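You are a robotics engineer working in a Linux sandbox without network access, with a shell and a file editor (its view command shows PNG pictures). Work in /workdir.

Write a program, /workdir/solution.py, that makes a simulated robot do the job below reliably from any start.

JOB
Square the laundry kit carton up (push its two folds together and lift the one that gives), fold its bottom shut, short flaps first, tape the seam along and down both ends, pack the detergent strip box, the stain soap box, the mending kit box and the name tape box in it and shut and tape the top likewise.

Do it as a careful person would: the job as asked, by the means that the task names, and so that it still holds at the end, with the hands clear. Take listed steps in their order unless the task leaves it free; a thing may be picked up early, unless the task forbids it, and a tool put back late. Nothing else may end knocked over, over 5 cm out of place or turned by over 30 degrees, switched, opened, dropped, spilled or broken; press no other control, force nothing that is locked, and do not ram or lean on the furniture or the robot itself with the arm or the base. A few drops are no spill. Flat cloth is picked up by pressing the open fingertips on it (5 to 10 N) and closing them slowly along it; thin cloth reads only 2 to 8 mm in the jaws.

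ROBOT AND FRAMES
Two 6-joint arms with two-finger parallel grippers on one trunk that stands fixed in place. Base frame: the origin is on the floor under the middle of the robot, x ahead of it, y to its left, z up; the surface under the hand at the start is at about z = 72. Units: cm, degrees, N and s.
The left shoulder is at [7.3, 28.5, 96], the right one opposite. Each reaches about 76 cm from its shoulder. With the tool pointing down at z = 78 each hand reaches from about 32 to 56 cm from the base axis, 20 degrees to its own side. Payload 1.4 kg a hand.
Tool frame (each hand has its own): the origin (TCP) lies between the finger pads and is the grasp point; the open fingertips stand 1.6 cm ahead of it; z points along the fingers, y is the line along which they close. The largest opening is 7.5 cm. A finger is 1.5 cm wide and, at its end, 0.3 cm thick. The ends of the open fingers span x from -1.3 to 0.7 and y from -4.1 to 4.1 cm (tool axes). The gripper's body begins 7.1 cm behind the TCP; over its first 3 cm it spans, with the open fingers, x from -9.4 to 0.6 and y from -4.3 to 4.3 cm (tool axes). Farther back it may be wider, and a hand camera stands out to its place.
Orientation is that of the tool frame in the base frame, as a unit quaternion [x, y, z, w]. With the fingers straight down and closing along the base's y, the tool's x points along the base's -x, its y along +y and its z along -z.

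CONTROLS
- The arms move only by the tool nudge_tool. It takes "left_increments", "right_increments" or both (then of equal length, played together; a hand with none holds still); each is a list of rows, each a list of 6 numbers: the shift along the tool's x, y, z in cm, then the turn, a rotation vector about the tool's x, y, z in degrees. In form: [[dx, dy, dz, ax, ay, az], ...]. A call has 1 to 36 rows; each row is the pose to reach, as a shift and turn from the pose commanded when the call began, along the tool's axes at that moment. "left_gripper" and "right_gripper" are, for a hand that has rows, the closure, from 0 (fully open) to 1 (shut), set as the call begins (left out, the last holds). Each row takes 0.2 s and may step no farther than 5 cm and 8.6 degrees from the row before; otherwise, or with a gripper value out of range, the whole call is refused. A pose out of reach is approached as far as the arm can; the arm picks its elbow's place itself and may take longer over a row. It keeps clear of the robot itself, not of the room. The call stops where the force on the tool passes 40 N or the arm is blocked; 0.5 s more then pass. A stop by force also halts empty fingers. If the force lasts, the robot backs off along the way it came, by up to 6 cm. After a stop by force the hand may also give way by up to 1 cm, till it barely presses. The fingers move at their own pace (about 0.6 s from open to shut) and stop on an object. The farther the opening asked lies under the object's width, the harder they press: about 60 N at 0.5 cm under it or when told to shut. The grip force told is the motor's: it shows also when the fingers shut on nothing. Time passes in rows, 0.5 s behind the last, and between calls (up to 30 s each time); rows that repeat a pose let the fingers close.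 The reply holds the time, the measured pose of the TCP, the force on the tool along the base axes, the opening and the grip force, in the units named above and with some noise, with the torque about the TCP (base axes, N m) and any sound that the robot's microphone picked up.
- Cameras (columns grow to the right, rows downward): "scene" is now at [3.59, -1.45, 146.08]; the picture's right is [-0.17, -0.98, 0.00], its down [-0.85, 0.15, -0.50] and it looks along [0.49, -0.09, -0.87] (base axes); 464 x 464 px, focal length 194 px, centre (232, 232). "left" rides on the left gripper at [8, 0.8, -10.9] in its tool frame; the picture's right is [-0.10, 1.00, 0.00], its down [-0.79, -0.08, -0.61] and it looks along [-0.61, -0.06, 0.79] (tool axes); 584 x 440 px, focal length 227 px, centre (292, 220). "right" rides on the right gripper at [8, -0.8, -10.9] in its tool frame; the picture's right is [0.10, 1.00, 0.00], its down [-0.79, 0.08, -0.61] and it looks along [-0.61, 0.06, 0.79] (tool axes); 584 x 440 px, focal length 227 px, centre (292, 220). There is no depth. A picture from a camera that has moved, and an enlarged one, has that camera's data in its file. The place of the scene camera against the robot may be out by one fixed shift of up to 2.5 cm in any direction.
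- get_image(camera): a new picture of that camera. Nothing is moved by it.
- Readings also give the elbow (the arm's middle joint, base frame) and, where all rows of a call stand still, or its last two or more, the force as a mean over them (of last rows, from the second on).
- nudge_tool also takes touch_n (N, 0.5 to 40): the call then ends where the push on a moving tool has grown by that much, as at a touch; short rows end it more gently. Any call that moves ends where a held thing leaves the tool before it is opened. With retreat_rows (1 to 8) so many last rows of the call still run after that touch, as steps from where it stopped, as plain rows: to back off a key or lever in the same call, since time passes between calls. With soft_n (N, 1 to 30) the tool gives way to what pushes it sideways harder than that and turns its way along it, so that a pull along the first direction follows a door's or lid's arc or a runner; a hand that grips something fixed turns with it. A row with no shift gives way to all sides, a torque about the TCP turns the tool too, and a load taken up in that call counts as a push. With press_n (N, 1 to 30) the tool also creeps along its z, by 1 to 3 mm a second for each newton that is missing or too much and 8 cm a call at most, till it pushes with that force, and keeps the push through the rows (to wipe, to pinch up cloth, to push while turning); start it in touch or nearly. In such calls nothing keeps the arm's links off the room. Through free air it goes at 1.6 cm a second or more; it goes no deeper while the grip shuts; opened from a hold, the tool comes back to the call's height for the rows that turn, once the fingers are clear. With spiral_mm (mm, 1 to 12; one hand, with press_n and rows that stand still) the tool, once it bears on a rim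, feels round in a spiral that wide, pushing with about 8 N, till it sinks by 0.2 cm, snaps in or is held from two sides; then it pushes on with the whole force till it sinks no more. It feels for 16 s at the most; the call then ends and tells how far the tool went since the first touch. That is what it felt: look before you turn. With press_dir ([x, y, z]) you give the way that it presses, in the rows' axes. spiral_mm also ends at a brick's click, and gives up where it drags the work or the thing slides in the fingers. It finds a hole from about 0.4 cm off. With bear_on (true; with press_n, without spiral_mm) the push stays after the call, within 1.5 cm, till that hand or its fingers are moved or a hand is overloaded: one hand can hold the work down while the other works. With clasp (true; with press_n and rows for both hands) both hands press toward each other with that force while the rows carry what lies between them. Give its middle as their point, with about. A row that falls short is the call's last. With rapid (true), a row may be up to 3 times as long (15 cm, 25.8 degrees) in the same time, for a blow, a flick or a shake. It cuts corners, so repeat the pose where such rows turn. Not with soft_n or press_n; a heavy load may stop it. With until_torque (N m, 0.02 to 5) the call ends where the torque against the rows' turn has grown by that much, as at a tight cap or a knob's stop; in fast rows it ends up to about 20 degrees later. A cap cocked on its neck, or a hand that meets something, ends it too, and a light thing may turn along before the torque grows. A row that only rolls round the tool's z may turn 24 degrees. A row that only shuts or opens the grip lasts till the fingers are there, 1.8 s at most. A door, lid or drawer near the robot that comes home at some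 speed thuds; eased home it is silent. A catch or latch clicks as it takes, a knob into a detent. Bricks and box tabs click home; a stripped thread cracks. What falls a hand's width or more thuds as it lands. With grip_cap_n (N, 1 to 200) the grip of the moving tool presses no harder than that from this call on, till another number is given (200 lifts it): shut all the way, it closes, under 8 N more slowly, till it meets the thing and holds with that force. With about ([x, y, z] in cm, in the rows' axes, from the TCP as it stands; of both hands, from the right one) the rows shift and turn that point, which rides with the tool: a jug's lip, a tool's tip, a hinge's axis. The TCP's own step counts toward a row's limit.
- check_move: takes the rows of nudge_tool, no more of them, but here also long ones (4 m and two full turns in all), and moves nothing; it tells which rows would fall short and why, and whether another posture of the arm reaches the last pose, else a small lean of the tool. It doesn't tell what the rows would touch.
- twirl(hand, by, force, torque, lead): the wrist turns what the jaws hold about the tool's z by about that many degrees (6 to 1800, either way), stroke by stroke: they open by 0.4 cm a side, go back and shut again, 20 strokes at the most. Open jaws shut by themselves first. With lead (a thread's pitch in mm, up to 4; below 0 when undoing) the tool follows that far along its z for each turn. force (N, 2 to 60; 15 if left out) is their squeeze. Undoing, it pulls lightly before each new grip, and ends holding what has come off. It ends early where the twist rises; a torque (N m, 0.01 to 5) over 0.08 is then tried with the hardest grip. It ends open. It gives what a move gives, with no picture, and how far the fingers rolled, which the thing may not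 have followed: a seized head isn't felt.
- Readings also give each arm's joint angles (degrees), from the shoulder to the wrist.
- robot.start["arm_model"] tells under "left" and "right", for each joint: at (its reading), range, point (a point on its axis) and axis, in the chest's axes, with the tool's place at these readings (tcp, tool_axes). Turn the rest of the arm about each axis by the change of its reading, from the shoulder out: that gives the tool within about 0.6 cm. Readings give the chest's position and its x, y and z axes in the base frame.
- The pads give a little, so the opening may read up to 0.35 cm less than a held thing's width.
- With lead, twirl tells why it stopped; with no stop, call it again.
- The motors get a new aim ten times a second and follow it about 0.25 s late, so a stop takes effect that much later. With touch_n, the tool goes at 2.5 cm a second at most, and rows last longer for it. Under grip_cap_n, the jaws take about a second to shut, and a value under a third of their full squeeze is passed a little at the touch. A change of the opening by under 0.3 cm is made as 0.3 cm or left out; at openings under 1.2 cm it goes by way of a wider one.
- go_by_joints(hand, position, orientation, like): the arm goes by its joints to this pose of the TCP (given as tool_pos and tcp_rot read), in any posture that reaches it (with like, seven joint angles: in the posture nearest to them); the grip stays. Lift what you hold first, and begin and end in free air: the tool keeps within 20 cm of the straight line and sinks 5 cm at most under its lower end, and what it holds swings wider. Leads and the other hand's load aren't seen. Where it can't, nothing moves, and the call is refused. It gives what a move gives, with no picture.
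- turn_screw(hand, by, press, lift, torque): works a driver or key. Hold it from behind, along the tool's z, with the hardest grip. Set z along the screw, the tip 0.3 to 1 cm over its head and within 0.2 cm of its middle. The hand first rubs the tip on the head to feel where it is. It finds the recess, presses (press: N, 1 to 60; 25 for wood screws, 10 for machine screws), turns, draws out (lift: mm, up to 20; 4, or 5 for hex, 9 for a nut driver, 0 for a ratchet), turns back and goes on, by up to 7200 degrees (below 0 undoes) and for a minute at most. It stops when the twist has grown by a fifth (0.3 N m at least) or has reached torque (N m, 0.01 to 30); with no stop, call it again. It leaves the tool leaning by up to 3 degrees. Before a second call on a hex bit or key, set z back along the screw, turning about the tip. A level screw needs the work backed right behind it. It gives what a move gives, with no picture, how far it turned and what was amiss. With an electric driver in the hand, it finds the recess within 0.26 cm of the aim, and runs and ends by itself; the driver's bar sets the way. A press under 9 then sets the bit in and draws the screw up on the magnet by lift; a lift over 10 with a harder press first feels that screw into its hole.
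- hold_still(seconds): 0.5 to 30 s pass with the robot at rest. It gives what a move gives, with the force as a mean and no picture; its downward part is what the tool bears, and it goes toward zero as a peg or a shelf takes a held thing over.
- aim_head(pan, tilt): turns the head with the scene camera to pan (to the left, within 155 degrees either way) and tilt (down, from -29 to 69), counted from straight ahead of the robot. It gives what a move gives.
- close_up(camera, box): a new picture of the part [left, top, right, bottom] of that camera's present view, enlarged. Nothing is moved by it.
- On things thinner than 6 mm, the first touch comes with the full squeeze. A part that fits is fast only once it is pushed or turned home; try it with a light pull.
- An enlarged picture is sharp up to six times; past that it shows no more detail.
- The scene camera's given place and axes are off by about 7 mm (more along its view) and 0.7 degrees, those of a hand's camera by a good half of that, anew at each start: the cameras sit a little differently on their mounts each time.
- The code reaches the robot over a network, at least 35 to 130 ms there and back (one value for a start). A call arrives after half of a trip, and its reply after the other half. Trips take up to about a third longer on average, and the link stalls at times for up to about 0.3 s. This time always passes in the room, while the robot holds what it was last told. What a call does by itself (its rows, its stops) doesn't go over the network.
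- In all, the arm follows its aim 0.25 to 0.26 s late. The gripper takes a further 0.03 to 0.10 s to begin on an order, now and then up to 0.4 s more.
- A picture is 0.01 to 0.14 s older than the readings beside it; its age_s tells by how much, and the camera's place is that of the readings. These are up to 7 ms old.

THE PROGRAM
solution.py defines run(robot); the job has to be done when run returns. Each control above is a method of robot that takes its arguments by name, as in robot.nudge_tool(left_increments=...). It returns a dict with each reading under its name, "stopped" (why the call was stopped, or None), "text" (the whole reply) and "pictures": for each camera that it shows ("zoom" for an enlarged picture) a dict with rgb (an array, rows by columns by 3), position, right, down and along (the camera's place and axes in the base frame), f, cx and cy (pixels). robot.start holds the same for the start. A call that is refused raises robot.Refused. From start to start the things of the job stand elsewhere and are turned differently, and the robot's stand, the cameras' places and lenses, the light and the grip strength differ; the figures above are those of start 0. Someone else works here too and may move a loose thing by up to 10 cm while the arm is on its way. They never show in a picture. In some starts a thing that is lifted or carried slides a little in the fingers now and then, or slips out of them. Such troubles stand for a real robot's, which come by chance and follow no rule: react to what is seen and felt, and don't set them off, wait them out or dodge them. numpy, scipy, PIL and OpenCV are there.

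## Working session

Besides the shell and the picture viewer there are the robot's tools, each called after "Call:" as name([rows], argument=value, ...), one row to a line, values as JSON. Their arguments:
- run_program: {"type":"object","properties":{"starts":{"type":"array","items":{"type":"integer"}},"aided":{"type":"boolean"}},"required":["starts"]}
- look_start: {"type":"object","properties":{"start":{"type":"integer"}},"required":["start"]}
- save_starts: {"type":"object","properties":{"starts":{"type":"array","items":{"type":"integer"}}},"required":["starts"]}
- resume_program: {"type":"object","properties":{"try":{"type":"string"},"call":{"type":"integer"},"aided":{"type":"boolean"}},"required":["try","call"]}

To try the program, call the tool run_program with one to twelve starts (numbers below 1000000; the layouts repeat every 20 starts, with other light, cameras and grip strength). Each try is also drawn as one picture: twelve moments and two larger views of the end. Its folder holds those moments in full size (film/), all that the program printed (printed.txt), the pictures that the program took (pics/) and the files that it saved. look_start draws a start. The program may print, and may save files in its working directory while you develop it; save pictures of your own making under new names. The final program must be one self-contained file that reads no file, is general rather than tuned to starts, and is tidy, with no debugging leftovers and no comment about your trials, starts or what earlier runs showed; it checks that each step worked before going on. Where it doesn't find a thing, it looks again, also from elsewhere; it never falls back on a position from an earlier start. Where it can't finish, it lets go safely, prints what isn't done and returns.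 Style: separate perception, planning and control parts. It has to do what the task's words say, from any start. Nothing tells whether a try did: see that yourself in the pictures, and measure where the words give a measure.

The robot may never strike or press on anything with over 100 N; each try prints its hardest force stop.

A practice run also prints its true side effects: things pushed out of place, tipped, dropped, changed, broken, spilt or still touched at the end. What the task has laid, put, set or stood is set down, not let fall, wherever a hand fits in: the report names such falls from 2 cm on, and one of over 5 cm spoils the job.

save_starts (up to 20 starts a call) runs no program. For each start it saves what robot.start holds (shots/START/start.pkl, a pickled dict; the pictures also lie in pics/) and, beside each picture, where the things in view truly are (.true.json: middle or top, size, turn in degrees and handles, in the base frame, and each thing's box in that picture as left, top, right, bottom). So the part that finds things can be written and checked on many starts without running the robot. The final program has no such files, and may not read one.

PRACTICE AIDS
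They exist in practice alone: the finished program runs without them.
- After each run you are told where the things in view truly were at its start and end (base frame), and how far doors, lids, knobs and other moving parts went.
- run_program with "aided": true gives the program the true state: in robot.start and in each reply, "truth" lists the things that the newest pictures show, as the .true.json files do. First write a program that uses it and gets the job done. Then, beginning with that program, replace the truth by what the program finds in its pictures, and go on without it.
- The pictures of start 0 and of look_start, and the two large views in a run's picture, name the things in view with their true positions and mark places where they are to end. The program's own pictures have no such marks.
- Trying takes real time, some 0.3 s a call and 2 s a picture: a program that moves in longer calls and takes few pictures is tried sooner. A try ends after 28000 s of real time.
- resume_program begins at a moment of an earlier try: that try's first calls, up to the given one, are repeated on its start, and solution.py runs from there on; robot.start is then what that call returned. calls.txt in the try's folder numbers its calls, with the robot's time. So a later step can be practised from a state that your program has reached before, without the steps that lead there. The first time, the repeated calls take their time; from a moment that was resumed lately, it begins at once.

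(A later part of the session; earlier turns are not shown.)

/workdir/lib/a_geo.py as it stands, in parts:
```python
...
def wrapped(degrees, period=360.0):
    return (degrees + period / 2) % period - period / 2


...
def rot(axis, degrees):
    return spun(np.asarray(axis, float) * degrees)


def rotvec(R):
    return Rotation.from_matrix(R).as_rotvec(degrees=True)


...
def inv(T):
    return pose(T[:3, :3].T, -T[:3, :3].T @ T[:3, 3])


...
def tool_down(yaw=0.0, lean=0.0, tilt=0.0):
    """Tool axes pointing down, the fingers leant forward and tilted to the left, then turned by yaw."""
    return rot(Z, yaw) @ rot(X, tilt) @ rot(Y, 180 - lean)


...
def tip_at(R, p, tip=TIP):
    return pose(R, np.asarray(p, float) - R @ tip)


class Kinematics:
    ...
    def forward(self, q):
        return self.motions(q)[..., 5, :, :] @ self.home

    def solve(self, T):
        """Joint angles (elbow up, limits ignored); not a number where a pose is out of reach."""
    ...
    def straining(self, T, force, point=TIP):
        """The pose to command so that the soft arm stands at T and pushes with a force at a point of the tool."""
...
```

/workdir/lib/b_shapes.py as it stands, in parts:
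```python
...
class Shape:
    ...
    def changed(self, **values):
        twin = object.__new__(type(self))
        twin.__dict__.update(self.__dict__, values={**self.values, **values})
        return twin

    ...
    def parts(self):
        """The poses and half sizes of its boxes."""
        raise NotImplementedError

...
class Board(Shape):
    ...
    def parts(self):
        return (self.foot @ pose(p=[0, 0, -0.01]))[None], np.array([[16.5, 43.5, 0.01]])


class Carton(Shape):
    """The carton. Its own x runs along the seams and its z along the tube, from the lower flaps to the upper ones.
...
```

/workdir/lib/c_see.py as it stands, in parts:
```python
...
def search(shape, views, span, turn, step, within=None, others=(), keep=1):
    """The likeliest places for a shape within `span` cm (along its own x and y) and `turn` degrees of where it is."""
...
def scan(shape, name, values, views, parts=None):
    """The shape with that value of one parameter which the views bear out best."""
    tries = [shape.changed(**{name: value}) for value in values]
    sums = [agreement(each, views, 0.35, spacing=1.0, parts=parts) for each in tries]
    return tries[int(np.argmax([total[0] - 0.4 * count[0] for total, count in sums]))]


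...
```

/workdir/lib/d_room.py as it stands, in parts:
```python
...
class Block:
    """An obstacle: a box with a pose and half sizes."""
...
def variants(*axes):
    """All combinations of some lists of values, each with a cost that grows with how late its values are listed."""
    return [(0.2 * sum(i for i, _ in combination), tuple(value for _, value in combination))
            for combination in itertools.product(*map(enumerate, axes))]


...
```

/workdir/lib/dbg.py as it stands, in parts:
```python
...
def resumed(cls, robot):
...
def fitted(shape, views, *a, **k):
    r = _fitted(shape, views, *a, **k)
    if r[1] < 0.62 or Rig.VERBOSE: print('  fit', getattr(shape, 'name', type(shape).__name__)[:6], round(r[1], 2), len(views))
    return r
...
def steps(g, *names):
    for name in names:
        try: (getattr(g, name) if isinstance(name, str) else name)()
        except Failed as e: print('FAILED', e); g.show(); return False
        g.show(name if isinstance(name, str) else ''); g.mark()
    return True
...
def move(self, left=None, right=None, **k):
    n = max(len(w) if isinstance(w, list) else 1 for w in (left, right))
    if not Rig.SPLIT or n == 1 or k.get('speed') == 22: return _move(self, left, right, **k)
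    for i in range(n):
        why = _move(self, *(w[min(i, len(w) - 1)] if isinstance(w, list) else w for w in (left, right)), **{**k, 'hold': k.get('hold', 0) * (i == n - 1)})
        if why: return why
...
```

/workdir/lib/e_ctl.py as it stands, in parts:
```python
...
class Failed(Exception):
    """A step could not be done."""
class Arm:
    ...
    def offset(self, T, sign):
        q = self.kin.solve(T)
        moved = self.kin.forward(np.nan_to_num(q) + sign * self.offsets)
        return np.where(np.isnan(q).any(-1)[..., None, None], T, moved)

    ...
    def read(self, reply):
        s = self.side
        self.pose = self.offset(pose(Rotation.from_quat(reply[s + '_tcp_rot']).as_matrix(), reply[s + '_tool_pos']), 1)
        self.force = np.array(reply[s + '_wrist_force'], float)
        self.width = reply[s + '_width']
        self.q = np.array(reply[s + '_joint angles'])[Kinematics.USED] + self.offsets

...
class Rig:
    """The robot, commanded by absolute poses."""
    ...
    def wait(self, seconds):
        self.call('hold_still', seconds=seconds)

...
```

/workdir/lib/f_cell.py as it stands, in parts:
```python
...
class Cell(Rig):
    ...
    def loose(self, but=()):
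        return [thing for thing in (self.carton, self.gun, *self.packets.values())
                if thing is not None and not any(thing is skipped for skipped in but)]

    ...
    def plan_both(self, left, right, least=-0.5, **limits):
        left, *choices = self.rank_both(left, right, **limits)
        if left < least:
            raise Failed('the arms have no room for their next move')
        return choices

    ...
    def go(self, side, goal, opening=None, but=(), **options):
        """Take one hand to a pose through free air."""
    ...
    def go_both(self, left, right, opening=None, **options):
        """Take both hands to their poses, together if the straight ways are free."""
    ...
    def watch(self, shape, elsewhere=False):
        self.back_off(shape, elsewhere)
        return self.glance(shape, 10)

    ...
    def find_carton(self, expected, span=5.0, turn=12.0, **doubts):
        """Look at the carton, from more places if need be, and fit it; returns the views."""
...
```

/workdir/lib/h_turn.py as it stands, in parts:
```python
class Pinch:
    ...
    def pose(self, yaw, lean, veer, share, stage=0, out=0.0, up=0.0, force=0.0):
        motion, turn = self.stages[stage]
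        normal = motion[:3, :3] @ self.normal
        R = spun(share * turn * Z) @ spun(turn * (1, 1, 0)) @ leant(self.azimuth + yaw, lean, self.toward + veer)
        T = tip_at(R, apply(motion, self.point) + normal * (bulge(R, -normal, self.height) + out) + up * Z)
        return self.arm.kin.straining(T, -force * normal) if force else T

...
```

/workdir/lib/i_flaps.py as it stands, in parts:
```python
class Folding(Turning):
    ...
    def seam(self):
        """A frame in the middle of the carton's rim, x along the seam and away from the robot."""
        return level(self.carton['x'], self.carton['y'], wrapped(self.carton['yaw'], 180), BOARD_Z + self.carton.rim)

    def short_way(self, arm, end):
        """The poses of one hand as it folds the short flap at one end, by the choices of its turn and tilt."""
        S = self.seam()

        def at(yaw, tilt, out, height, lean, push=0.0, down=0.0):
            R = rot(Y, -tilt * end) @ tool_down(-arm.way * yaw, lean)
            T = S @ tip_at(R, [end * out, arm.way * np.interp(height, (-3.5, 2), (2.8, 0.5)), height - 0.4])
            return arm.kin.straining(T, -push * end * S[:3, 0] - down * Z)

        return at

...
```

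```bash
cd /workdir; python3 - <<'E'
s=open('lib/i_flaps.py').read()
i=s.index("    def short_way(")
s=s[:i]+'''    def plan_flaps(self, options, steps, at, touch=()):
        """For each hand, what gives its poses for some steps; `at(arm, *choice, *step)` is a hand's pose."""
        tasks = [(options, lambda *c, arm=arm: [at(arm, *c, *step[:3]) for step in steps]) for arm in self.arms.values()]
        choices = self.plan_both(*tasks, but=[self.carton], touch=touch)
        return [lambda *steps, arm=arm, c=c: [at(arm, *c, *step) for step in steps] for arm, c in zip(self.arms.values(), choices)]

    def plan_shorts(self):
        S, (T, half) = self.seam(), self.carton.changed(**{'long+': -12, 'long-': -12}).parts()

        def at(arm, yaw, tilt, out, height, lean, push=0.0, down=0.0):
            R = rot(Y, tilt * arm.way) @ tool_down(-arm.way * yaw, lean)
            tip = [-arm.way * out, arm.way * np.interp(height, (-3.5, 2), (2.8, 0.5)), height - 0.4]
            return arm.kin.straining(S @ tip_at(R, tip), push * arm.way * S[:3, 0] - down * Z)

        return self.plan_flaps(variants((85, 72, 98, 60), (0, 7, -7)), self.SHORT, at, [Block(T[i], half[i]) for i in (5, 7)])

    def plan_longs(self, places=(0, -2, 2)):
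        S = self.seam()

        def at(arm, yaw, along, out, height, lean, push=0.0, down=0.0):
            T = S @ tip_at(tool_down(-arm.way * yaw, lean), [along, arm.way * out, height])
            return arm.kin.straining(T, -push * arm.way * S[:3, 1] - down * Z)

        return self.plan_flaps(variants((80, 65, 95, 50), places), self.LONG, at)

    def fold_shorts(self, packed):
        """Fold the short flaps far past the level, so that they stay there; over the goods the left hand holds its flap."""
        left, right = self.plan_shorts()
        leaving = (7.4, -3.0, 19), (7.0, 0, 25), (7.0, 4, 30), (7.0, 11, 40)
        self.go_both(*left(self.SHORT[0]), *right(self.SHORT[0]), 0.0)
        self.move(left(*self.SHORT[1:7]), right(*self.SHORT[1:7]), speed=5)
        if packed:
            self.move(left(*self.SHORT[7:9]), speed=2, touch_n=6)
            self.move(self.left.kin.straining(self.left.pose, -7 * Z), speed=2)
        self.move(None if packed else left(*self.SHORT[7:]), right(*self.SHORT[7:]), speed=3, hold=2)
        self.wait(20)
        self.move(None if packed else left(*leaving), right(*leaving), speed=7)
        if packed:
            self.left.busy = True
            _, folding = self.plan_longs((3, 4.5))
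            self.go('right', *folding(self.LONG[0]))
            self.move(right=folding(*self.LONG[1:6]), speed=4)
            self.move(left=left((6.5, 0, 25), (6.5, 4, 30), (6.5, 11, 40)), speed=7)
            self.left.busy = False
            self.move(right=folding(*self.LONG[6:]), speed=4, hold=10)
            self.move(right=folding((3.3, 2.6, 44), (5, 6, 44), (9, 12, 40)), speed=8)

    def fold_longs(self):
        """Fold both long flaps at once and press their creases; False if they were held up by the short ones."""
        left, right = self.plan_longs()
        self.go_both(*left(self.LONG[0]), *right(self.LONG[0]), 0.0)
        self.move(left(*self.LONG[1:5]), right(*self.LONG[1:5]), speed=4, hold=2)
        across = self.seam()[:3, 1]
        folded = (self.left.tip - self.right.tip) @ across < 14.5
        if folded:
            self.move(left(*self.LONG[5:]), right(*self.LONG[5:]), speed=4)
            self.move(left((2.9, 0.4, 46, 0, 10)), right((2.9, 0.4, 46, 0, 10)), speed=2)
            self.wait(20)
        leaving = ((3.3, 2.6, 44), (5, 6, 44), (9, 12, 40)) if folded else ((10, 6, 30), (11, 12, 34))
        self.move(left(*leaving), right(*leaving), speed=8)
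        return folded

    def find_flaps(self, short, long, span=3.0, turn=8.0):
        """Find the carton with its upper flaps at about these angles; returns the long flaps' angles."""
        expected = self.carton.changed(spread=90, yaw=wrapped(self.carton['yaw'], 180), **dict(zip(Carton.UPPER, (short, long) * 2)))
        views = self.watch(expected)
        carton = search(expected, views, span, turn, 1.0)[0]
        for _ in range(2):
            for part, name in ((5, 'long+'), (7, 'long-')):
                carton = scan(carton, name, np.arange(-15, 92, 5), views, [part])
            carton, rating = fitted(carton, views, 1.5, 5, self.loose([self.carton]), **{'long+': 6, 'long-': 6})
        self.carton = carton
        if rating < 0.5:
            self.find_carton(carton, **{'long+': 10, 'long-': 10})
        return self.carton['long+'], self.carton['long-']

    def fold_shut(self, packed):
        for _ in range(4):
            self.fold_shorts(packed)
            folded = self.fold_longs()
            if min(self.find_flaps(88, 52 * folded)) > 35:
                return
        raise Failed('the flaps do not fold shut')
'''
open('lib/i_flaps.py','w').write(s)
E
cat > lib/x3.py <<'E'
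def run(robot):
    g=resumed(Folding,robot); Rig.VERBOSE=Rig.SPLIT=True; g.ref=g.seam()
    steps(g,lambda: g.fold_shut(False))
E
./mk a_ b_ c_ d_ e_ f_ g_ h_ i_ dbg x3; tail -3 runs/079_start37/calls.txt | cut -c1-150
```

```text
58 150.6 s close_up
59 150.7 s get_image
60 150.8 s get_image
```

Call:
resume_program(try="079_start37", call=60, aided=true)

```text
start 37: the program ran to its end; ended at 449 s after 126 calls; force stops 0; side effects: none; picture: runs/081_start37/film.png
truly, at the start (base frame, cm): laundry kit carton middle [33.6, 5.5, 73.1], turned -89.0 degrees; detergent strip box middle [47.8, 25.0, 74.3], turned 145.0 degrees; laundry kit carton inside top [29.1, 5.4, 80.7], turned -89.0 degrees; stain soap box middle [36.9, 30.1, 74.4], turned -92.0 degrees; mending kit box middle [29.0, 27.9, 74.0], turned -86.0 degrees; name tape box middle [23.6, 39.0, 74.1], turned 78.0 degrees; laundry kit carton back bottom flap middle [25.0, -9.7, 74.0], turned to 0.0 degrees (shut 90.0, open 0.0); laundry kit carton front bottom flap middle [24.7, 5.3, 73.1], turned to 0.0 degrees (shut 90.0, open 0.0); laundry kit carton back wall middle [33.9, -9.5, 74.0], turned to 178.0 degrees (shut 90.0, open 0.0); black work board middle [34.8, -3.0, 72.4], turned -89.0 degrees; laundry kit carton left bottom flap middle [25.0, 8.8, 73.7], turned to 0.0 degrees (shut 90.0, open 0.0); laundry kit carton left wall middle [33.5, 9.0, 73.7], turned to 2.0 degrees (shut 90.0, open 0.0); laundry kit carton back top flap middle [42.8, -9.3, 74.0], turned to 0.0 degrees (shut 90.0, open 0.0); laundry kit carton front top flap middle [42.4, 5.7, 73.1], turned to 0.0 degrees (shut 90.0, open 0.0); laundry kit carton left top flap middle [42.0, 9.2, 73.7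], turned to 0.0 degrees (shut 90.0, open 0.0); red tape gun middle [35.9, -35.9, 75.8], turned 1.0 degrees
truly, at the end (base frame, cm): laundry kit carton middle [34.2, -2.8, 85.5], turned 170.0 degrees; detergent strip box middle [47.8, 24.9, 74.3], turned 145.0 degrees; laundry kit carton inside top [32.9, -10.4, 89.9], turned 170.0 degrees; stain soap box middle [37.0, 30.1, 74.4], turned -92.0 degrees; mending kit box middle [29.0, 27.9, 74.0], turned -86.0 degrees; name tape box middle [23.7, 38.9, 74.1], turned 78.0 degrees; laundry kit carton back bottom flap middle [31.5, -14.9, 92.8], turned to 53.6 degrees (shut 90.0, open 0.0); laundry kit carton back wall middle [31.0, -17.8, 85.4], turned to 92.6 degrees (shut 90.0, open 0.0); laundry kit carton right bottom flap middle [25.3, -9.2, 89.6], turned to 97.7 degrees (shut 90.0, open 0.0); laundry kit carton left bottom flap middle [39.9, -11.5, 90.0], turned to 91.6 degrees (shut 90.0, open 0.0); laundry kit carton right wall middle [21.6, -8.4, 85.5], turned to 87.4 degrees (shut 90.0, open 0.0); laundry kit carton front bottom flap middle [34.2, -3.0, 94.4], turned to 1.5 degrees (shut 90.0, open 0.0); laundry kit carton back top flap middle [31.1, -17.0, 76.6], turned to 12.0 degrees (shut 90.0, open 0.0); laundry kit carton left wall middle [43.6, -12.3, 85.5], turned to 87.4 degrees (shut 90.0, open 0.0); laundry kit carton right top flap middle [21.6, -8.4, 77.0], turned to 0.1 degrees (shut 90.0, open 0.0); red tape gun middle [36.0, -35.9, 75.8], turned 1.0 degrees
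truly, parts that move: laundry kit carton back bottom flap turns from 90 (shut) to 0 (open) degrees: 0 at the start, -37.2 to 90.8 on the way, 53.6 at the end; laundry kit carton front bottom flap turns from 90 (shut) to 0 (open) degrees: 0 at the start, -9.9 to 12.8 on the way, 1.5 at the end; laundry kit carton back wall turns from 90 (shut) to 0 (open) degrees: 178 at the start, 82.1 to 178 on the way, 92.6 at the end; laundry kit carton left bottom flap turns from 90 (shut) to 0 (open) degrees: 0 at the start, 0 to 150.8 on the way, 91.6 at the end; laundry kit carton left wall turns from 90 (shut) to 0 (open) degrees: 2 at the start, 2 to 97.9 on the way, 87.4 at the end; laundry kit carton back top flap turns from 90 (shut) to 0 (open) degrees: 0 at the start, -0.7 to 19.1 on the way, 12 at the end; laundry kit carton front top flap turns from 90 (shut) to 0 (open) degrees: 0 at the start, -10.8 to 2.8 on the way, -7 at the end; laundry kit carton left top flap turns from 90 (shut) to 0 (open) degrees: 0 at the start, 0 to 0.7 on the way, 0 at the end
12.6,11.4 c=-1.5,-12.8,11.0 F=-0,0,0 Bb=54 Bt=11 Ft=-8 Rb=98 C=31.6,-8.5,85.5 top=-0.0,0.0,-1.0 tilt=-90 seam=-0/-0  
#171 t=411.9 L p=5.5,9.9,6.2 c=5.7,10.0,6.3 F=-0,0,1 R p=-3.2,-12.3,6.8 c=-1.4,-12.3,6.3 F=-0,-1,-0 Bb=54 Bt=11 Ft=-8 Rb=98 C=31.6,-8.5,85.5 top=-0.0,0.0,-1.0 tilt=-90 seam=-0/-0  
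#172 t=413.3 L p=5.2,6.8,5.8 c=5.3,6.9,6.0 F=-3,2,-1 R p=-2.9,-9.3,6.3 c=-1.0,-9.3,6.0 F=0,1,0 Bb=54 Bt=11 Ft=-8 Rb=98 C=31.6,-8.5,85.5 top=-0.0,0.0,-1.0 tilt=-90 seam=-0/-0  
#173 t=414.4 L p=5.0,5.0,5.3 c=5.1,4.8,5.6 F=2,-0,2 R p=-2.5,-7.5,5.7 c=-0.7,-7.3,5.5 F=0,-1,0 Bb=54 Bt=15 Fb=3 Ft=-8 Rb=98 C=31.6,-9.1,85.4 top=-0.0,0.0,-1.0 tilt=-89 seam=-1/-0  
#174 t=415.8 L p=4.9,3.7,4.8 c=4.9,3.6,5.3 F=2,-1,1 R p=-2.3,-6.2,5.3 c=-0.5,-6.0,5.2 F=0,-0,1 Bb=54 Bt=14 Ft=-8 Rb=98 C=31.7,-9.7,85.7 top=0.0,0.1,-1.0 tilt=-86 seam=-1/-0  
#175 t=416.8 L p=4.7,2.7,3.9 c=4.7,2.5,4.5 F=2,1,0 R p=-2.3,-5.2,4.5 c=-0.4,-5.0,4.4 F=1,-1,2 Bb=55 Bt=12 Ft=-8 Rb=98 C=32.5,-10.2,85.5 top=0.0,0.0,-1.0 tilt=-90 seam=-10/-0  
#176 t=417.9 L p=4.6,2.2,2.2 c=4.5,1.7,3.0 F=1,1,0 R p=-2.2,-4.4,3.0 c=-0.3,-4.0,2.9 F=-0,-2,2 Bb=72 Bt=12 Ft=-8 Rb=98 C=32.5,-10.3,85.5 top=0.0,0.0,-1.0 tilt=-89 seam=-10/-0  
#177 t=419.3 L p=4.7,2.0,0.1 c=4.5,1.4,0.6 F=1,2,0 R p=-2.1,-4.1,0.8 c=-0.2,-3.8,0.6 F=1,-1,3 Bt=14 Ft=-8 Rb=98 C=32.5,-10.5,85.4 top=0.0,0.0,-1.0 tilt=-89 seam=-11/-0  
#178 t=421.4 L p=3.7,2.9,-1.8 c=3.5,3.3,-2.0 F=-0,1,2 R p=-2.3,-4.2,0.5 c=-2.0,-4.8,-1.5 F=-0,-3,15 Bt=14 Fb=5 Ft=-8 Rb=98 C=32.5,-10.6,85.4 top=0.0,0.0,-1.0 tilt=-89 seam=-10/-0  
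#180 t=443.3 L p=4.6,2.0,1.9 c=4.6,1.8,2.6 F=1,1,-1 R p=-2.3,-4.2,2.8 c=-0.3,-4.2,2.6 F=2,-1,1 Bb=74 Bt=13 Ft=-7 Rb=98 C=32.6,-10.5,85.5 top=0.0,0.0,-1.0 tilt=-89 seam=-11/-0  
#181 t=444.5 L p=4.7,3.4,5.5 c=4.8,3.5,6.0 F=-0,-1,-1 R p=-2.2,-6.0,6.1 c=-0.5,-5.9,6.0 F=1,0,-1 Bb=54 Bt=12 Ft=-7 Rb=98 C=32.6,-10.3,85.5 top=0.0,0.0,-1.0 tilt=-89 seam=-11/-0  
#182 t=446.0 L p=5.3,7.2,11.7 c=5.3,7.5,12.0 F=-2,1,-1 R p=-2.2,-9.7,12.4 c=-1.0,-9.8,12.0 F=-2,1,-1 Bb=54 Bt=12 Ft=-7 Rb=98 C=32.6,-10.3,85.5 top=0.0,0.0,-1.0 tilt=-89 seam=-11/-0  
#183 t=448.7 L p=-3.2,20.2,18.4 c=-3.4,20.5,18.6 F=1,0,1 w=7.48 R p=-13.4,-14.0,9.1 c=-11.8,-14.2,7.8 F=1,-0,1 w=7.51 Bb=54 Bt=12 Rb=98 C=32.6,-10.3,85.5 top=-0.0,0.0,-1.0 tilt=-90 seam=-11/-0  
  fit Carton 0.6 3
  fit Carton 0.83 3
FAILED the flaps do not fold shut
#186 t=449  true[ 32.6 -10.3  85.5] seam-11 top[-0.    0.01 -1.  ] Bb=54 Bt=12 Lb=92 Lw=87 Rb=98 Rw=87 | [ 31.8 -10.6  85.6] -10 short+=88 short-=88 long-=53
```

```bash
cd /workdir; head -42 runs/081_start37/printed.txt | cut -c1-190
```

```text
resumed 079_start37 60 0.0
  pair 1.1 ((85, 0), (85, 7))
#61 t=155.1 L p=-13.9,0.5,8.9 c=-14.0,0.5,9.1 F=-1,1,-2 R p=17.3,0.8,11.8 c=17.3,0.8,11.8 F=-2,0,-0 Bb=-12 Lw=85 C=38.0,-7.0,85.5 top=0.0,0.0,-1.0 tilt=-90 seam=8/0  STOP row 18 (row 18: joi
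#62 t=156.2 R p=11.6,-1.1,8.0 c=14.0,-0.5,9.1 F=2,0,-1 Bb=-12 Lw=85 C=38.0,-7.1,85.5 top=0.0,0.0,-1.0 tilt=-90 seam=8/0  
#63 t=157.0 L p=-13.9,0.4,8.9 c=-14.0,0.5,9.1 F=-1,1,0 Bb=-12 Lw=85 C=38.0,-7.1,85.5 top=0.0,0.0,-1.0 tilt=-90 seam=8/0  
#64 t=158.6 L p=-13.8,0.5,4.5 c=-13.8,0.5,4.6 F=-0,-0,-0 R p=9.3,-0.9,4.7 c=13.8,-0.5,4.6 F=-1,-1,4 Bb=-12 Lb=61 C=41.3,-6.5,87.7 top=-0.2,-0.0,-1.0 tilt=-76 seam=7/-14  
#65 t=159.7 L p=-11.8,0.4,4.4 c=-11.8,0.5,4.6 F=-1,1,-1 R p=6.3,-1.2,4.2 c=11.8,-0.5,4.6 F=0,0,4 Bb=-12 Lb=64 C=39.4,-6.8,86.6 top=-0.1,-0.0,-1.0 tilt=-84 seam=7/-6  
#66 t=160.9 L p=-10.1,0.4,4.3 c=-9.5,0.5,4.6 F=-1,3,-1 R p=4.8,-1.2,4.4 c=9.5,-0.5,4.4 F=2,1,2 Bb=-12 Lb=60 Rb=7 C=38.6,-6.8,85.9 top=-0.0,0.0,-1.0 tilt=-88 seam=5/-1  
#67 t=162.0 L p=-7.9,0.2,3.3 c=-7.5,0.5,3.5 F=-2,2,1 R p=2.2,-1.8,3.4 c=7.5,-0.5,3.3 F=3,2,0 Bb=-12 Lb=32 Lw=86 Rb=4 C=41.7,-6.7,85.5 top=-0.0,0.0,-1.0 tilt=-90 seam=6/-0  
#68 t=163.3 L p=-6.6,0.1,1.5 c=-6.2,0.5,1.6 F=-2,1,2 R p=0.6,-1.7,1.7 c=6.2,-0.6,1.4 F=2,0,-0 Bb=-12 Lb=32 Lw=83 Rb=6 C=43.4,-6.6,85.5 top=0.0,-0.0,-1.0 tilt=-90 seam=5/0  
#69 t=164.4 L p=-6.7,0.9,-0.3 c=-6.3,1.3,-0.4 F=-1,-1,2 R p=0.4,-2.6,-0.1 c=6.3,-1.3,-0.4 F=0,0,-0 Bb=-12 Lb=32 Lw=83 Rb=11 C=43.4,-6.6,85.5 top=0.0,-0.0,-1.0 tilt=-90 seam=5/-0  
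#70 t=165.8 L p=-6.3,1.0,-1.5 c=-7.0,2.2,-2.4 F=-1,1,16 R p=0.8,-3.4,-1.8 c=7.1,-2.1,-2.3 F=1,0,1 Bb=-12 Lb=32 Lw=83 Rb=16 C=43.4,-6.7,85.5 top=0.0,-0.0,-1.0 tilt=-90 seam=5/-0  
#71 t=166.9 L p=-6.6,1.0,-2.2 c=-8.0,2.9,-3.9 F=-1,2,25 R p=1.5,-4.2,-2.8 c=1.5,-4.2,-2.8 F=-2,-2,0 Bb=-12 Bt=4 Lb=32 Lw=83 Rb=15 C=43.4,-6.9,85.5 top=0.0,-0.0,-1.0 tilt=-90 seam=5/0  STOP r
#73 t=189.0 L p=-6.2,1.0,-1.9 c=-7.4,2.6,-3.4 F=-1,1,23 R p=7.3,-2.4,-3.6 c=7.4,-2.6,-3.4 F=-2,0,0 Bb=-12 Bt=4 Lb=32 Lw=83 Rb=14 C=43.5,-7.0,85.5 top=0.0,-0.0,-1.0 tilt=-90 seam=5/0  
#74 t=190.2 L p=-7.0,1.1,-0.7 c=-7.0,1.3,-0.4 F=1,-2,-0 R p=7.2,-1.1,-0.8 c=7.0,-1.3,-0.4 F=0,-1,-0 Bb=-12 Lb=32 Lw=84 Rb=7 C=43.7,-6.6,85.6 top=-0.0,-0.0,-1.0 tilt=-89 seam=5/-1  
#75 t=191.4 L p=-7.0,0.3,3.3 c=-7.0,0.5,3.6 F=-0,-1,-1 R p=7.1,-0.3,3.3 c=7.0,-0.5,3.6 F=2,1,0 Bb=-12 Lb=32 Lw=84 Rb=5 C=43.6,-6.6,85.5 top=0.0,0.0,-1.0 tilt=-90 seam=5/0  
#76 t=193.0 L p=-6.9,0.4,10.2 c=-7.0,0.5,10.6 F=-1,-0,-1 R p=7.1,-0.3,10.2 c=7.0,-0.5,10.6 F=-0,0,-1 Bb=-12 Lb=32 Lw=84 Rb=5 C=43.6,-6.6,85.5 top=0.0,0.0,-1.0 tilt=-90 seam=5/0  
  pair 2.9 ((80, 2), (65, -2))
#77 t=195.8 L p=2.0,11.8,10.8 c=2.0,12.0,11.0 F=-0,1,-1 Bb=-12 Lb=32 Lw=84 Rb=5 C=43.6,-6.6,85.5 top=-0.0,0.0,-1.0 tilt=-90 seam=5/-0  
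#78 t=197.3 R p=-1.8,-11.6,10.7 c=-2.0,-12.0,11.0 F=1,1,1 Bb=-12 Lb=32 Lw=84 Rb=5 C=43.6,-6.7,85.5 top=-0.0,-0.0,-1.0 tilt=-90 seam=5/-0  
#79 t=199.1 L p=1.9,11.5,6.2 c=2.0,11.5,6.3 F=-0,1,0 R p=-2.0,-11.3,6.2 c=-2.0,-11.5,6.3 F=1,-0,0 Bb=-12 Lb=32 Lw=84 Rb=5 C=43.6,-6.7,85.5 top=-0.0,-0.0,-1.0 tilt=-90 seam=5/-0  
#80 t=200.4 L p=2.0,8.7,5.8 c=2.0,8.5,6.0 F=0,2,3 R p=-2.0,-8.6,5.8 c=-2.0,-8.5,6.0 F=-0,-3,4 Bb=-7 Lb=32 Rb=5 C=43.4,-5.8,85.5 top=-0.0,-0.0,-1.0 tilt=-90 seam=3/-0  
#81 t=201.6 L p=1.9,8.1,5.6 c=2.1,6.3,5.7 F=0,8,15 R p=-1.8,-7.7,5.5 c=-2.0,-6.5,5.5 F=-2,-10,14 Lb=32 Rb=5 C=43.5,-6.2,85.5 top=0.0,-0.0,-1.0 tilt=-90 seam=3/0  
#82 t=202.9 L p=1.9,8.0,5.3 c=2.1,5.0,5.3 F=-2,16,22 R p=-1.7,-7.5,5.1 c=-2.0,-5.2,5.1 F=-5,-15,20 Lb=32 Rb=5 C=43.5,-6.2,85.5 top=0.0,-0.0,-1.0 tilt=-90 seam=3/0  
#83 t=204.3 L p=2.1,9.8,5.7 c=2.0,10.0,6.0 F=1,-1,0 R p=-2.0,-9.8,5.6 c=-2.0,-10.0,6.0 F=-1,-0,-1 Bb=-5 Lb=32 Rb=5 C=43.5,-6.2,85.5 top=-0.0,-0.0,-1.0 tilt=-90 seam=3/-0  
#84 t=205.7 L p=2.1,10.9,11.6 c=2.0,11.0,12.0 F=0,-0,-1 R p=-1.9,-10.9,11.6 c=-2.0,-11.0,12.0 F=-2,0,-1 Bb=-5 Lb=32 Rb=5 C=43.5,-6.2,85.5 top=-0.0,-0.0,-1.0 tilt=-90 seam=3/-0  
#85 t=209.3 L p=-10.2,18.6,16.5 c=-10.4,18.9,16.7 F=0,-0,0 w=7.51 R p=-12.7,-13.6,13.3 c=-12.7,-13.9,13.6 F=1,-1,1 w=7.51 Bb=-5 Lb=32 Rb=5 C=43.5,-6.2,85.5 top=-0.0,-0.0,-1.0 tilt=-90 seam=3
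  fit Carton 0.8 3
  fit Carton 0.8 3
  pair 0.2 ((85, 0), (72, 7))
#89 t=215.4 L p=-8.7,2.6,8.9 c=-8.6,2.5,9.1 F=-1,1,-1 R p=19.5,-1.3,9.3 c=19.1,-1.6,9.1 F=-2,1,-1 Bb=-5 Lb=32 Rb=5 C=43.5,-6.2,85.5 top=-0.0,0.0,-1.0 tilt=-90 seam=3/-0  
#90 t=217.0 L p=-8.5,2.5,4.5 c=-8.4,2.5,4.6 F=-1,-0,0 R p=18.8,-1.3,4.1 c=18.9,-1.5,4.6 F=3,0,1 Bb=-5 Lb=32 Rb=5 C=43.5,-6.2,85.5 top=-0.0,-0.0,-1.0 tilt=-90 seam=3/-0  
#91 t=218.1 L p=-6.4,2.2,4.4 c=-6.4,2.3,4.6 F=-0,1,-1 R p=16.9,-1.0,4.2 c=16.9,-1.3,4.6 F=3,1,-1 Bb=-5 Lb=32 Rb=5 C=43.5,-6.2,85.5 top=-0.0,-0.0,-1.0 tilt=-90 seam=3/-0  
#92 t=219.3 L p=-4.6,1.9,4.3 c=-4.1,2.0,4.6 F=-2,1,-0 R p=14.9,-0.8,4.1 c=14.6,-1.0,4.4 F=3,0,0 Bb=-5 Lb=32 Lw=85 Rb=9 C=43.8,-6.2,85.6 top=-0.0,0.0,-1.0 tilt=-90 seam=3/-0  
#93 t=220.4 L p=-4.0,1.8,3.4 c=-2.1,1.8,3.5 F=-6,2,2 R p=14.1,-0.5,3.6 c=12.6,-0.8,3.3 F=4,-0,3 Bb=-5 Lb=41 Lw=85 Rb=18 C=43.7,-6.2,85.5 top=-0.0,0.0,-1.0 tilt=-90 seam=3/-0  
#94 t=221.6 L p=-3.9,1.8,1.7 c=-0.8,1.7,1.6 F=-7,2,8 R p=13.8,-0.3,2.7 c=13.8,-0.3,2.7 F=3,-1,5 Bb=-5 Lb=51 Lw=85 Rb=29 C=43.8,-6.3,85.5 top=0.0,0.0,-1.0 tilt=-90 seam=3/0  STOP row 3 (row 3
#95 t=224.2 L p=-5.1,3.2,-1.4 c=-1.5,3.5,-2.5 F=-7,-1,22 R p=14.9,-1.1,0.2 c=12.0,-2.4,-2.3 F=2,1,18 Bb=-5 Fb=-4 Lb=64 Lw=86 Rb=26 C=43.8,-6.2,85.5 top=0.0,-0.0,-1.0 tilt=-90 seam=3/0  
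#96 t=225.6 L p=-5.4,2.9,-2.2 c=-2.5,4.2,-3.9 F=-7,1,30 R p=16.4,-2.1,-1.1 c=13.1,-3.1,-3.5 F=2,-0,18 Bb=-5 Lb=43 Lw=86 Rb=25 C=43.9,-6.8,85.5 top=-0.0,0.0,-1.0 tilt=-90 seam=3/-0  
#97 t=226.8 L p=-5.5,1.8,-2.5 c=-3.8,4.5,-4.6 F=-5,-1,35 R p=16.5,-3.3,-2.0 c=14.5,-3.3,-4.1 F=-1,-4,23 Bb=-5 Lb=42 Lw=85 Rb=23 C=44.0,-8.0,85.3 top=-0.0,0.0,-1.0 tilt=-90 seam=3/-0  
#98 t=227.7 L p=-5.7,1.3,-2.7 c=-4.9,4.7,-5.0 F=-5,1,33 R p=16.6,-3.9,-2.6 c=15.7,-3.4,-4.4 F=-2,-3,26 Bb=-5 Lb=43 Lw=85 Rb=21 C=44.0,-8.6,85.2 top=0.0,0.0,-1.0 tilt=-90 seam=3/0  
#99 t=229.1 L p=-5.7,1.4,-2.9 c=-5.8,4.9,-5.2 F=-3,3,34 R p=16.8,-4.0,-2.7 c=16.6,-3.4,-4.5 F=-3,-1,29 Bb=-5 Lb=42 Lw=85 Rb=20 C=44.1,-8.6,85.2 top=-0.0,0.0,-1.0 tilt=-90 seam=3/-0  
#101 t=251.0 L p=-4.8,1.8,-1.9 c=-1.8,3.9,-3.4 F=-9,-6,24 R p=17.1,-3.4,-1.3 c=12.3,-2.9,-3.4 F=11,-1,12 Bb=-5 Lb=51 Rb=25 C=44.4,-8.3,85.4 top=-0.0,-0.0,-1.0 tilt=-87 seam=2/-0  
```

```bash
cd /workdir; cat > lib/x3.py <<'E'
def run(robot):
    g=resumed(Folding,robot); Rig.VERBOSE=True; g.ref=g.seam()
    left, right = g.plan_shorts()
    _p=g.play
    def play(rows,grip,options):
        q=g.right.kin.solve(np.array(rows['right'])) if 'right' in rows else None
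        if q is not None: print(q[::3]); print(g.right.kin.range.T)
        w=_p(rows,grip,options); print(g.reply['text'][:1500]); return w
    g.play=play
    g.go_both(*left(g.SHORT[0]), *right(g.SHORT[0]), 0.0)
E
./mk a_ b_ c_ d_ e_ f_ g_ h_ i_ dbg x3
```

```text
(no output)
```

Call:
resume_program(try="079_start37", call=60)

```text
start 37: the program ran to its end; ended at 157 s after 3 calls; force stops 0; side effects: none; picture: runs/082_start37/film.png
truly, at the start (base frame, cm): laundry kit carton middle [33.6, 5.5, 73.1], turned -89.0 degrees; detergent strip box middle [47.8, 25.0, 74.3], turned 145.0 degrees; laundry kit carton inside top [29.1, 5.4, 80.7], turned -89.0 degrees; stain soap box middle [36.9, 30.1, 74.4], turned -92.0 degrees; mending kit box middle [29.0, 27.9, 74.0], turned -86.0 degrees; name tape box middle [23.6, 39.0, 74.1], turned 78.0 degrees; laundry kit carton back bottom flap middle [25.0, -9.7, 74.0], turned to 0.0 degrees (shut 90.0, open 0.0); laundry kit carton front bottom flap middle [24.7, 5.3, 73.1], turned to 0.0 degrees (shut 90.0, open 0.0); laundry kit carton back wall middle [33.9, -9.5, 74.0], turned to 178.0 degrees (shut 90.0, open 0.0); black work board middle [34.8, -3.0, 72.4], turned -89.0 degrees; laundry kit carton left bottom flap middle [25.0, 8.8, 73.7], turned to 0.0 degrees (shut 90.0, open 0.0); laundry kit carton left wall middle [33.5, 9.0, 73.7], turned to 2.0 degrees (shut 90.0, open 0.0); laundry kit carton back top flap middle [42.8, -9.3, 74.0], turned to 0.0 degrees (shut 90.0, open 0.0); laundry kit carton front top flap middle [42.4, 5.7, 73.1], turned to 0.0 degrees (shut 90.0, open 0.0); laundry kit carton left top flap middle [42.0, 9.2, 73.7], turned to 0.0 degrees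 (shut 90.0, open 0.0); red tape gun middle [35.9, -35.9, 75.8], turned 1.0 degrees
truly, at the end (base frame, cm): laundry kit carton middle [37.4, 0.6, 85.5], turned -171.0 degrees; detergent strip box middle [47.8, 25.0, 74.3], turned 145.0 degrees; laundry kit carton inside top [38.6, -7.0, 90.0], turned -171.0 degrees; stain soap box middle [36.9, 30.1, 74.4], turned -92.0 degrees; mending kit box middle [29.0, 27.9, 74.0], turned -86.0 degrees; name tape box middle [23.6, 39.0, 74.1], turned 78.0 degrees; laundry kit carton left bottom flap middle [49.0, -5.3, 94.0], turned to 0.4 degrees (shut 90.0, open 0.0); laundry kit carton right bottom flap middle [26.9, -8.8, 94.0], turned to 0.0 degrees (shut 90.0, open 0.0); laundry kit carton back bottom flap middle [38.7, -15.5, 94.3], turned to -12.1 degrees (shut 90.0, open 0.0); laundry kit carton left wall middle [49.0, -5.3, 85.5], turned to 85.3 degrees (shut 90.0, open 0.0); laundry kit carton front bottom flap middle [37.4, 0.6, 94.4], turned to 0.6 degrees (shut 90.0, open 0.0); laundry kit carton right wall middle [26.9, -8.8, 85.5], turned to 85.3 degrees (shut 90.0, open 0.0); laundry kit carton back wall middle [38.6, -14.7, 85.5], turned to 94.7 degrees (shut 90.0, open 0.0); laundry kit carton left top flap middle [49.0, -5.3, 77.1], turned to 0.0 degrees (shut 90.0, open 0.0); laundry kit carton right top flap middle [26.9, -8.8, 77.1], turned to 0.0 degrees (shut 90.0, open 0.0); laundry kit carton back top flap middle [38.6, -14.7, 76.7], turned to 0.0 degrees (shut 90.0, open 0.0)
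truly, parts that move: laundry kit carton back bottom flap turns from 90 (shut) to 0 (open) degrees: 0 at the start, -12.1 to 0 on the way, -12.1 at the end; laundry kit carton front bottom flap turns from 90 (shut) to 0 (open) degrees: 0 at the start, 0 to 0.6 on the way, 0.6 at the end; laundry kit carton back wall turns from 90 (shut) to 0 (open) degrees: 178 at the start, 94.7 to 178 on the way, 94.7 at the end; laundry kit carton left bottom flap turns from 90 (shut) to 0 (open) degrees: 0 at the start, 0 to 0.4 on the way, 0.4 at the end; laundry kit carton left wall turns from 90 (shut) to 0 (open) degrees: 2 at the start, 2 to 85.3 on the way, 85.3 at the end; laundry kit carton back top flap turns from 90 (shut) to 0 (open) degrees: 0 at the start, 0 to 0 on the way, 0 at the end; laundry kit carton front top flap turns from 90 (shut) to 0 (open) degrees: 0 at the start, 0 to 1.5 on the way, 1.5 at the end; laundry kit carton left top flap turns from 90 (shut) to 0 (open) degrees: 0 at the start, 0 to 0 on the way, 0 at the end
1]
right_width: 0.0
right_finger_force: 36.2
right_joint angles: [22.4, 52.4, 0.0, 18.4, 79.2, 59.6, -67.6]
right_elbow: [27.2, -21.29, 112.1]
right hand out of reach, approached as far as the arm can: row 18 (row 18: joint 4 at its end (1 is at the shoulder); short by 1.2 cm and 1.0 degrees)
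left joints allow a turn about the tool's z of: [100.0, -130.0]
right joints allow a turn about the tool's z of: [0.0, -50.0]
chest position: [0.01, -0.01, 95.99]
chest axes: [[1.0, 0.0, 0.0], [0.0, 1.0, 0.0], [0.0, 0.0, 1.0]]
[[ 21.88  50.12  25.03  80.39  60.27 -69.95]]
[[-147.85  -87.95    2.73  -86.06    4.15 -120.7 ]
 [ 173.15  118.05  175.73   89.94  180.15  115.3 ]]
#62 t=156.2 R p=11.6,-1.1,8.0 c=14.0,-0.5,9.1 F=1,0,-1 Bb=-12 Lw=85 C=38.0,-7.1,85.5 top=0.0,-0.0,-1.0 tilt=-90 seam=7/-0  
t: 156.2
left_tool_pos: [24.04, -7.43, 101.11]
left_tcp_rot: [0.605, 0.732, -0.203, 0.236]
left_wrist_force: [-0.5, 0.5, -0.5]
left_torque: [0.04, 0.01, 0.01]
left_width: 0.0
left_finger_force: 35.9
left_joint angles: [61.3, 9.0, 0.0, 92.2, 44.0, 79.0, -14.3]
left_elbow: [8.9, 24.58, 122.1]
right_tool_pos: [49.86, -7.21, 100.62]
right_tcp_rot: [0.68, -0.658, -0.219, -0.237]
right_wrist_force: [0.9, 0.3, -0.8]
right_torque: [0.07, -0.13, 0.05]
right_width: 0.0
right_finger_force: 36.7
right_joint angles: [20.3, 45.2, 0.0, 37.7, 81.2, 55.4, -66.6]
right_elbow: [25.4, -22.82, 114.61]
right joints allow a turn about the tool's z of: [10.0, -50.0]
chest position: [0.01, -0.01, 95.99]
chest axes: [[1.0, 0.0, 0.0], [0.0, 1.0, 0.0], [0.0, 0.0, 1.0]]
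#63 t=157.0 L p=-14.0,0.6,8.9 c=-14.0,0.5,9.1 F=-0,1,-0 Bb=-12 Lw=85 C=38.0,-7.1,85.5 top=0.0,-0.0,-1.0 tilt=-90 seam=7/-0  
t: 157.0
left_tool_pos: [24.04, -7.43, 101.11]
left_tcp_rot: [0.605, 0.732, -0.203, 0.236]
left_wrist_force: [-0.1, 0.5, -0.1]
left_mean force: [-0.09, 0.66, -0.02]
left_torque: [-0.01, -0.02, 0.03]
left_width: 0.0
left_finger_force: 35.4
left_joint angles: [61.3, 9.0, 0.0, 92.2, 44.0, 79.0, -14.3]
left_elbow: [8.9, 24.58, 122.1]
right_tool_pos: [49.08, -7.5, 100.56]
right_tcp_rot: [0.678, -0.662, -0.226, -0.224]
right_wrist_force: [2.7, 0.4, 0.6]
right_mean force: [2.53, 0.89, 0.62]
right_torque: [-0.03, -0.05, -0.02]
right_width: 0.0
right_finger_force: 36.7
right_joint angles: [20.3, 44.8, 0.0, 38.2, 82.8, 55.4, -66.6]
right_elbow: [25.3, -22.8, 114.7]
left joints allow a turn about the tool's z of: [100.0, -130.0]
chest position: [0.01, -0.01, 95.99]
chest axes: [[1.0, 0.0, 0.0], [0.0, 1.0, 0.0], [0.0, 0.0, 1.0]]
```

```bash
cd /workdir; cat > lib/x3.py <<'E'
def run(robot):
    g=resumed(Folding,robot); a=g.right; print(a.offsets)
    for q0 in ([21.88,50.12,25.03,80.39,60.27,-69.95],[20,50,25,40,90,0],[0,60,25,10,70,40]):
      for e in (45,38,34,30,27,24,21):
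        q=np.array(q0,float); q[1]-=(e-25)/2; q[3]-=(e-25)/2; q[2]=e
        told=a.offset(a.aim,-1); qs=np.linspace(a.kin.solve(told),q,12)[1:]
        st=inv(told)@a.kin.forward(qs)
        r=robot.check_move(right_increments=np.hstack([st[:,:3,3],rotvec(st[:,:3,:3])]).round(3).tolist())
        print(e,r['text'][:170].replace('\n',' '))
E
./mk a_ b_ c_ d_ e_ f_ g_ h_ i_ dbg x3
```

```text
(no output)
```

Call:
resume_program(try="079_start37", call=60)

```text
start 37: the program ran to its end; ended at 152 s after 21 calls; force stops 0; side effects: none; picture: runs/083_start37/film.png
truly, at the start (base frame, cm): laundry kit carton middle [33.6, 5.5, 73.1], turned -89.0 degrees; detergent strip box middle [47.8, 25.0, 74.3], turned 145.0 degrees; laundry kit carton inside top [29.1, 5.4, 80.7], turned -89.0 degrees; stain soap box middle [36.9, 30.1, 74.4], turned -92.0 degrees; mending kit box middle [29.0, 27.9, 74.0], turned -86.0 degrees; name tape box middle [23.6, 39.0, 74.1], turned 78.0 degrees; laundry kit carton back bottom flap middle [25.0, -9.7, 74.0], turned to 0.0 degrees (shut 90.0, open 0.0); laundry kit carton front bottom flap middle [24.7, 5.3, 73.1], turned to 0.0 degrees (shut 90.0, open 0.0); laundry kit carton back wall middle [33.9, -9.5, 74.0], turned to 178.0 degrees (shut 90.0, open 0.0); black work board middle [34.8, -3.0, 72.4], turned -89.0 degrees; laundry kit carton left bottom flap middle [25.0, 8.8, 73.7], turned to 0.0 degrees (shut 90.0, open 0.0); laundry kit carton left wall middle [33.5, 9.0, 73.7], turned to 2.0 degrees (shut 90.0, open 0.0); laundry kit carton back top flap middle [42.8, -9.3, 74.0], turned to 0.0 degrees (shut 90.0, open 0.0); laundry kit carton front top flap middle [42.4, 5.7, 73.1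], turned to 0.0 degrees (shut 90.0, open 0.0); laundry kit carton left top flap middle [42.0, 9.2, 73.7], turned to 0.0 degrees (shut 90.0, open 0.0); red tape gun middle [35.9, -35.9, 75.8], turned 1.0 degrees
truly, at the end (base frame, cm): laundry kit carton middle [37.4, 0.6, 85.5], turned -171.0 degrees; detergent strip box middle [47.8, 25.0, 74.3], turned 145.0 degrees; laundry kit carton inside top [38.6, -7.0, 90.0], turned -171.0 degrees; stain soap box middle [36.9, 30.1, 74.4], turned -92.0 degrees; mending kit box middle [29.0, 27.9, 74.0], turned -86.0 degrees; name tape box middle [23.6, 39.0, 74.1], turned 78.0 degrees; laundry kit carton right bottom flap middle [26.9, -8.8, 94.0], turned to 0.0 degrees (shut 90.0, open 0.0); laundry kit carton back bottom flap middle [38.7, -15.5, 94.3], turned to -12.1 degrees (shut 90.0, open 0.0); laundry kit carton front bottom flap middle [37.4, 0.6, 94.4], turned to 0.6 degrees (shut 90.0, open 0.0); laundry kit carton right wall middle [26.9, -8.8, 85.5], turned to 85.3 degrees (shut 90.0, open 0.0); laundry kit carton back wall middle [38.6, -14.7, 85.5], turned to 94.7 degrees (shut 90.0, open 0.0); laundry kit carton left bottom flap middle [49.0, -5.3, 94.0], turned to -0.0 degrees (shut 90.0, open 0.0); laundry kit carton right top flap middle [26.9, -8.8, 77.1], turned to 0.0 degrees (shut 90.0, open 0.0); laundry kit carton front top flap middle [37.4, 0.5, 76.7], turned to 1.5 degrees (shut 90.0, open 0.0); laundry kit carton back top flap middle [38.6, -14.7, 76.7], turned to 0.0 degrees (shut 90.0, open 0.0); laundry kit carton left wall middle [49.0, -5.3, 85.5], turned to 85.3 degrees (shut 90.0, open 0.0)
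truly, parts that move: laundry kit carton back bottom flap turns from 90 (shut) to 0 (open) degrees: 0 at the start, -12.1 to 0 on the way, -12.1 at the end; laundry kit carton front bottom flap turns from 90 (shut) to 0 (open) degrees: 0 at the start, 0 to 0.6 on the way, 0.6 at the end; laundry kit carton back wall turns from 90 (shut) to 0 (open) degrees: 178 at the start, 94.7 to 178 on the way, 94.7 at the end; laundry kit carton left bottom flap turns from 90 (shut) to 0 (open) degrees: 0 at the start, 0 to 0 on the way, -0 at the end; laundry kit carton left wall turns from 90 (shut) to 0 (open) degrees: 2 at the start, 2 to 85.3 on the way, 85.3 at the end; laundry kit carton back top flap turns from 90 (shut) to 0 (open) degrees: 0 at the start, 0 to 0 on the way, 0 at the end; laundry kit carton front top flap turns from 90 (shut) to 0 (open) degrees: 0 at the start, 0 to 1.5 on the way, 1.5 at the end; laundry kit carton left top flap turns from 90 (shut) to 0 (open) degrees: 0 at the start, 0 to 0 on the way, 0 at the end
11 (row 11: joint 4 at its end (1 is at the shoulder); short by 2.9 cm and 2.0 degrees; no clear posture reaches the last pose from here;
27 right hand would fall short: row 10, 11 (row 10: joint 4 at its end (1 is at the shoulder); short by 1.0 cm and 1.0 degrees; no clear posture reaches the last pose from h
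24 right hand would fall short: row 10, 11 (row 10: joint 4 at its end (1 is at the shoulder); short by 1.9 cm and 2.0 degrees; no clear posture reaches the last pose from h
21 right hand would fall short: row 10, 11 (row 10: joint 4 at its end (1 is at the shoulder); short by 3.8 cm and 3.0 degrees; no clear posture reaches the last pose from h
45 every row is in reach
38 every row is in reach
34 right hand would fall short: row 11 (row 11: the arm is stretched; short by 1.2 cm and 2.0 degrees; no clear posture reaches the last pose from here; it does with the too
30 right hand would fall short: row 11 (row 11: the arm is stretched; short by 3.2 cm and 6.0 degrees; no clear posture reaches the last pose from here; it does with the too
27 right hand would fall short: row 10, 11 (row 10: the arm is stretched; short by 1.0 cm and 2.0 degrees; no clear posture reaches the last pose from here; it does with the
24 right hand would fall short: row 10, 11 (row 10: the arm is stretched; short by 2.2 cm and 4.0 degrees; no clear posture reaches the last pose from here; it does with the
21 right hand would fall short: row 10, 11 (row 10: the arm is stretched; short by 3.3 cm and 6.0 degrees; no clear posture reaches the last pose from here; it does with the
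45 every row is in reach
38 every row is in reach
34 right hand would fall short: row 11 (row 11: the arm is stretched; short by 1.2 cm and 3.0 degrees; no clear posture reaches the last pose from here; it does with the too
30 right hand would fall short: row 11 (row 11: the arm is stretched; short by 4.2 cm and 11.0 degrees; no clear posture reaches the last pose from here; it does with the to
27 right hand would fall short: row 10, 11 (row 10: the arm is stretched; short by 1.2 cm and 3.0 degrees; no clear posture reaches the last pose from here; it does with the
24 right hand would fall short: row 10, 11 (row 10: the arm is stretched; short by 2.4 cm and 6.0 degrees; no clear posture reaches the last pose from here; it does with the
21 right hand would fall short: row 10, 11 (row 10: the arm is stretched; short by 3.4 cm and 9.0 degrees; no clear posture reaches the last pose from here; it does with the
```

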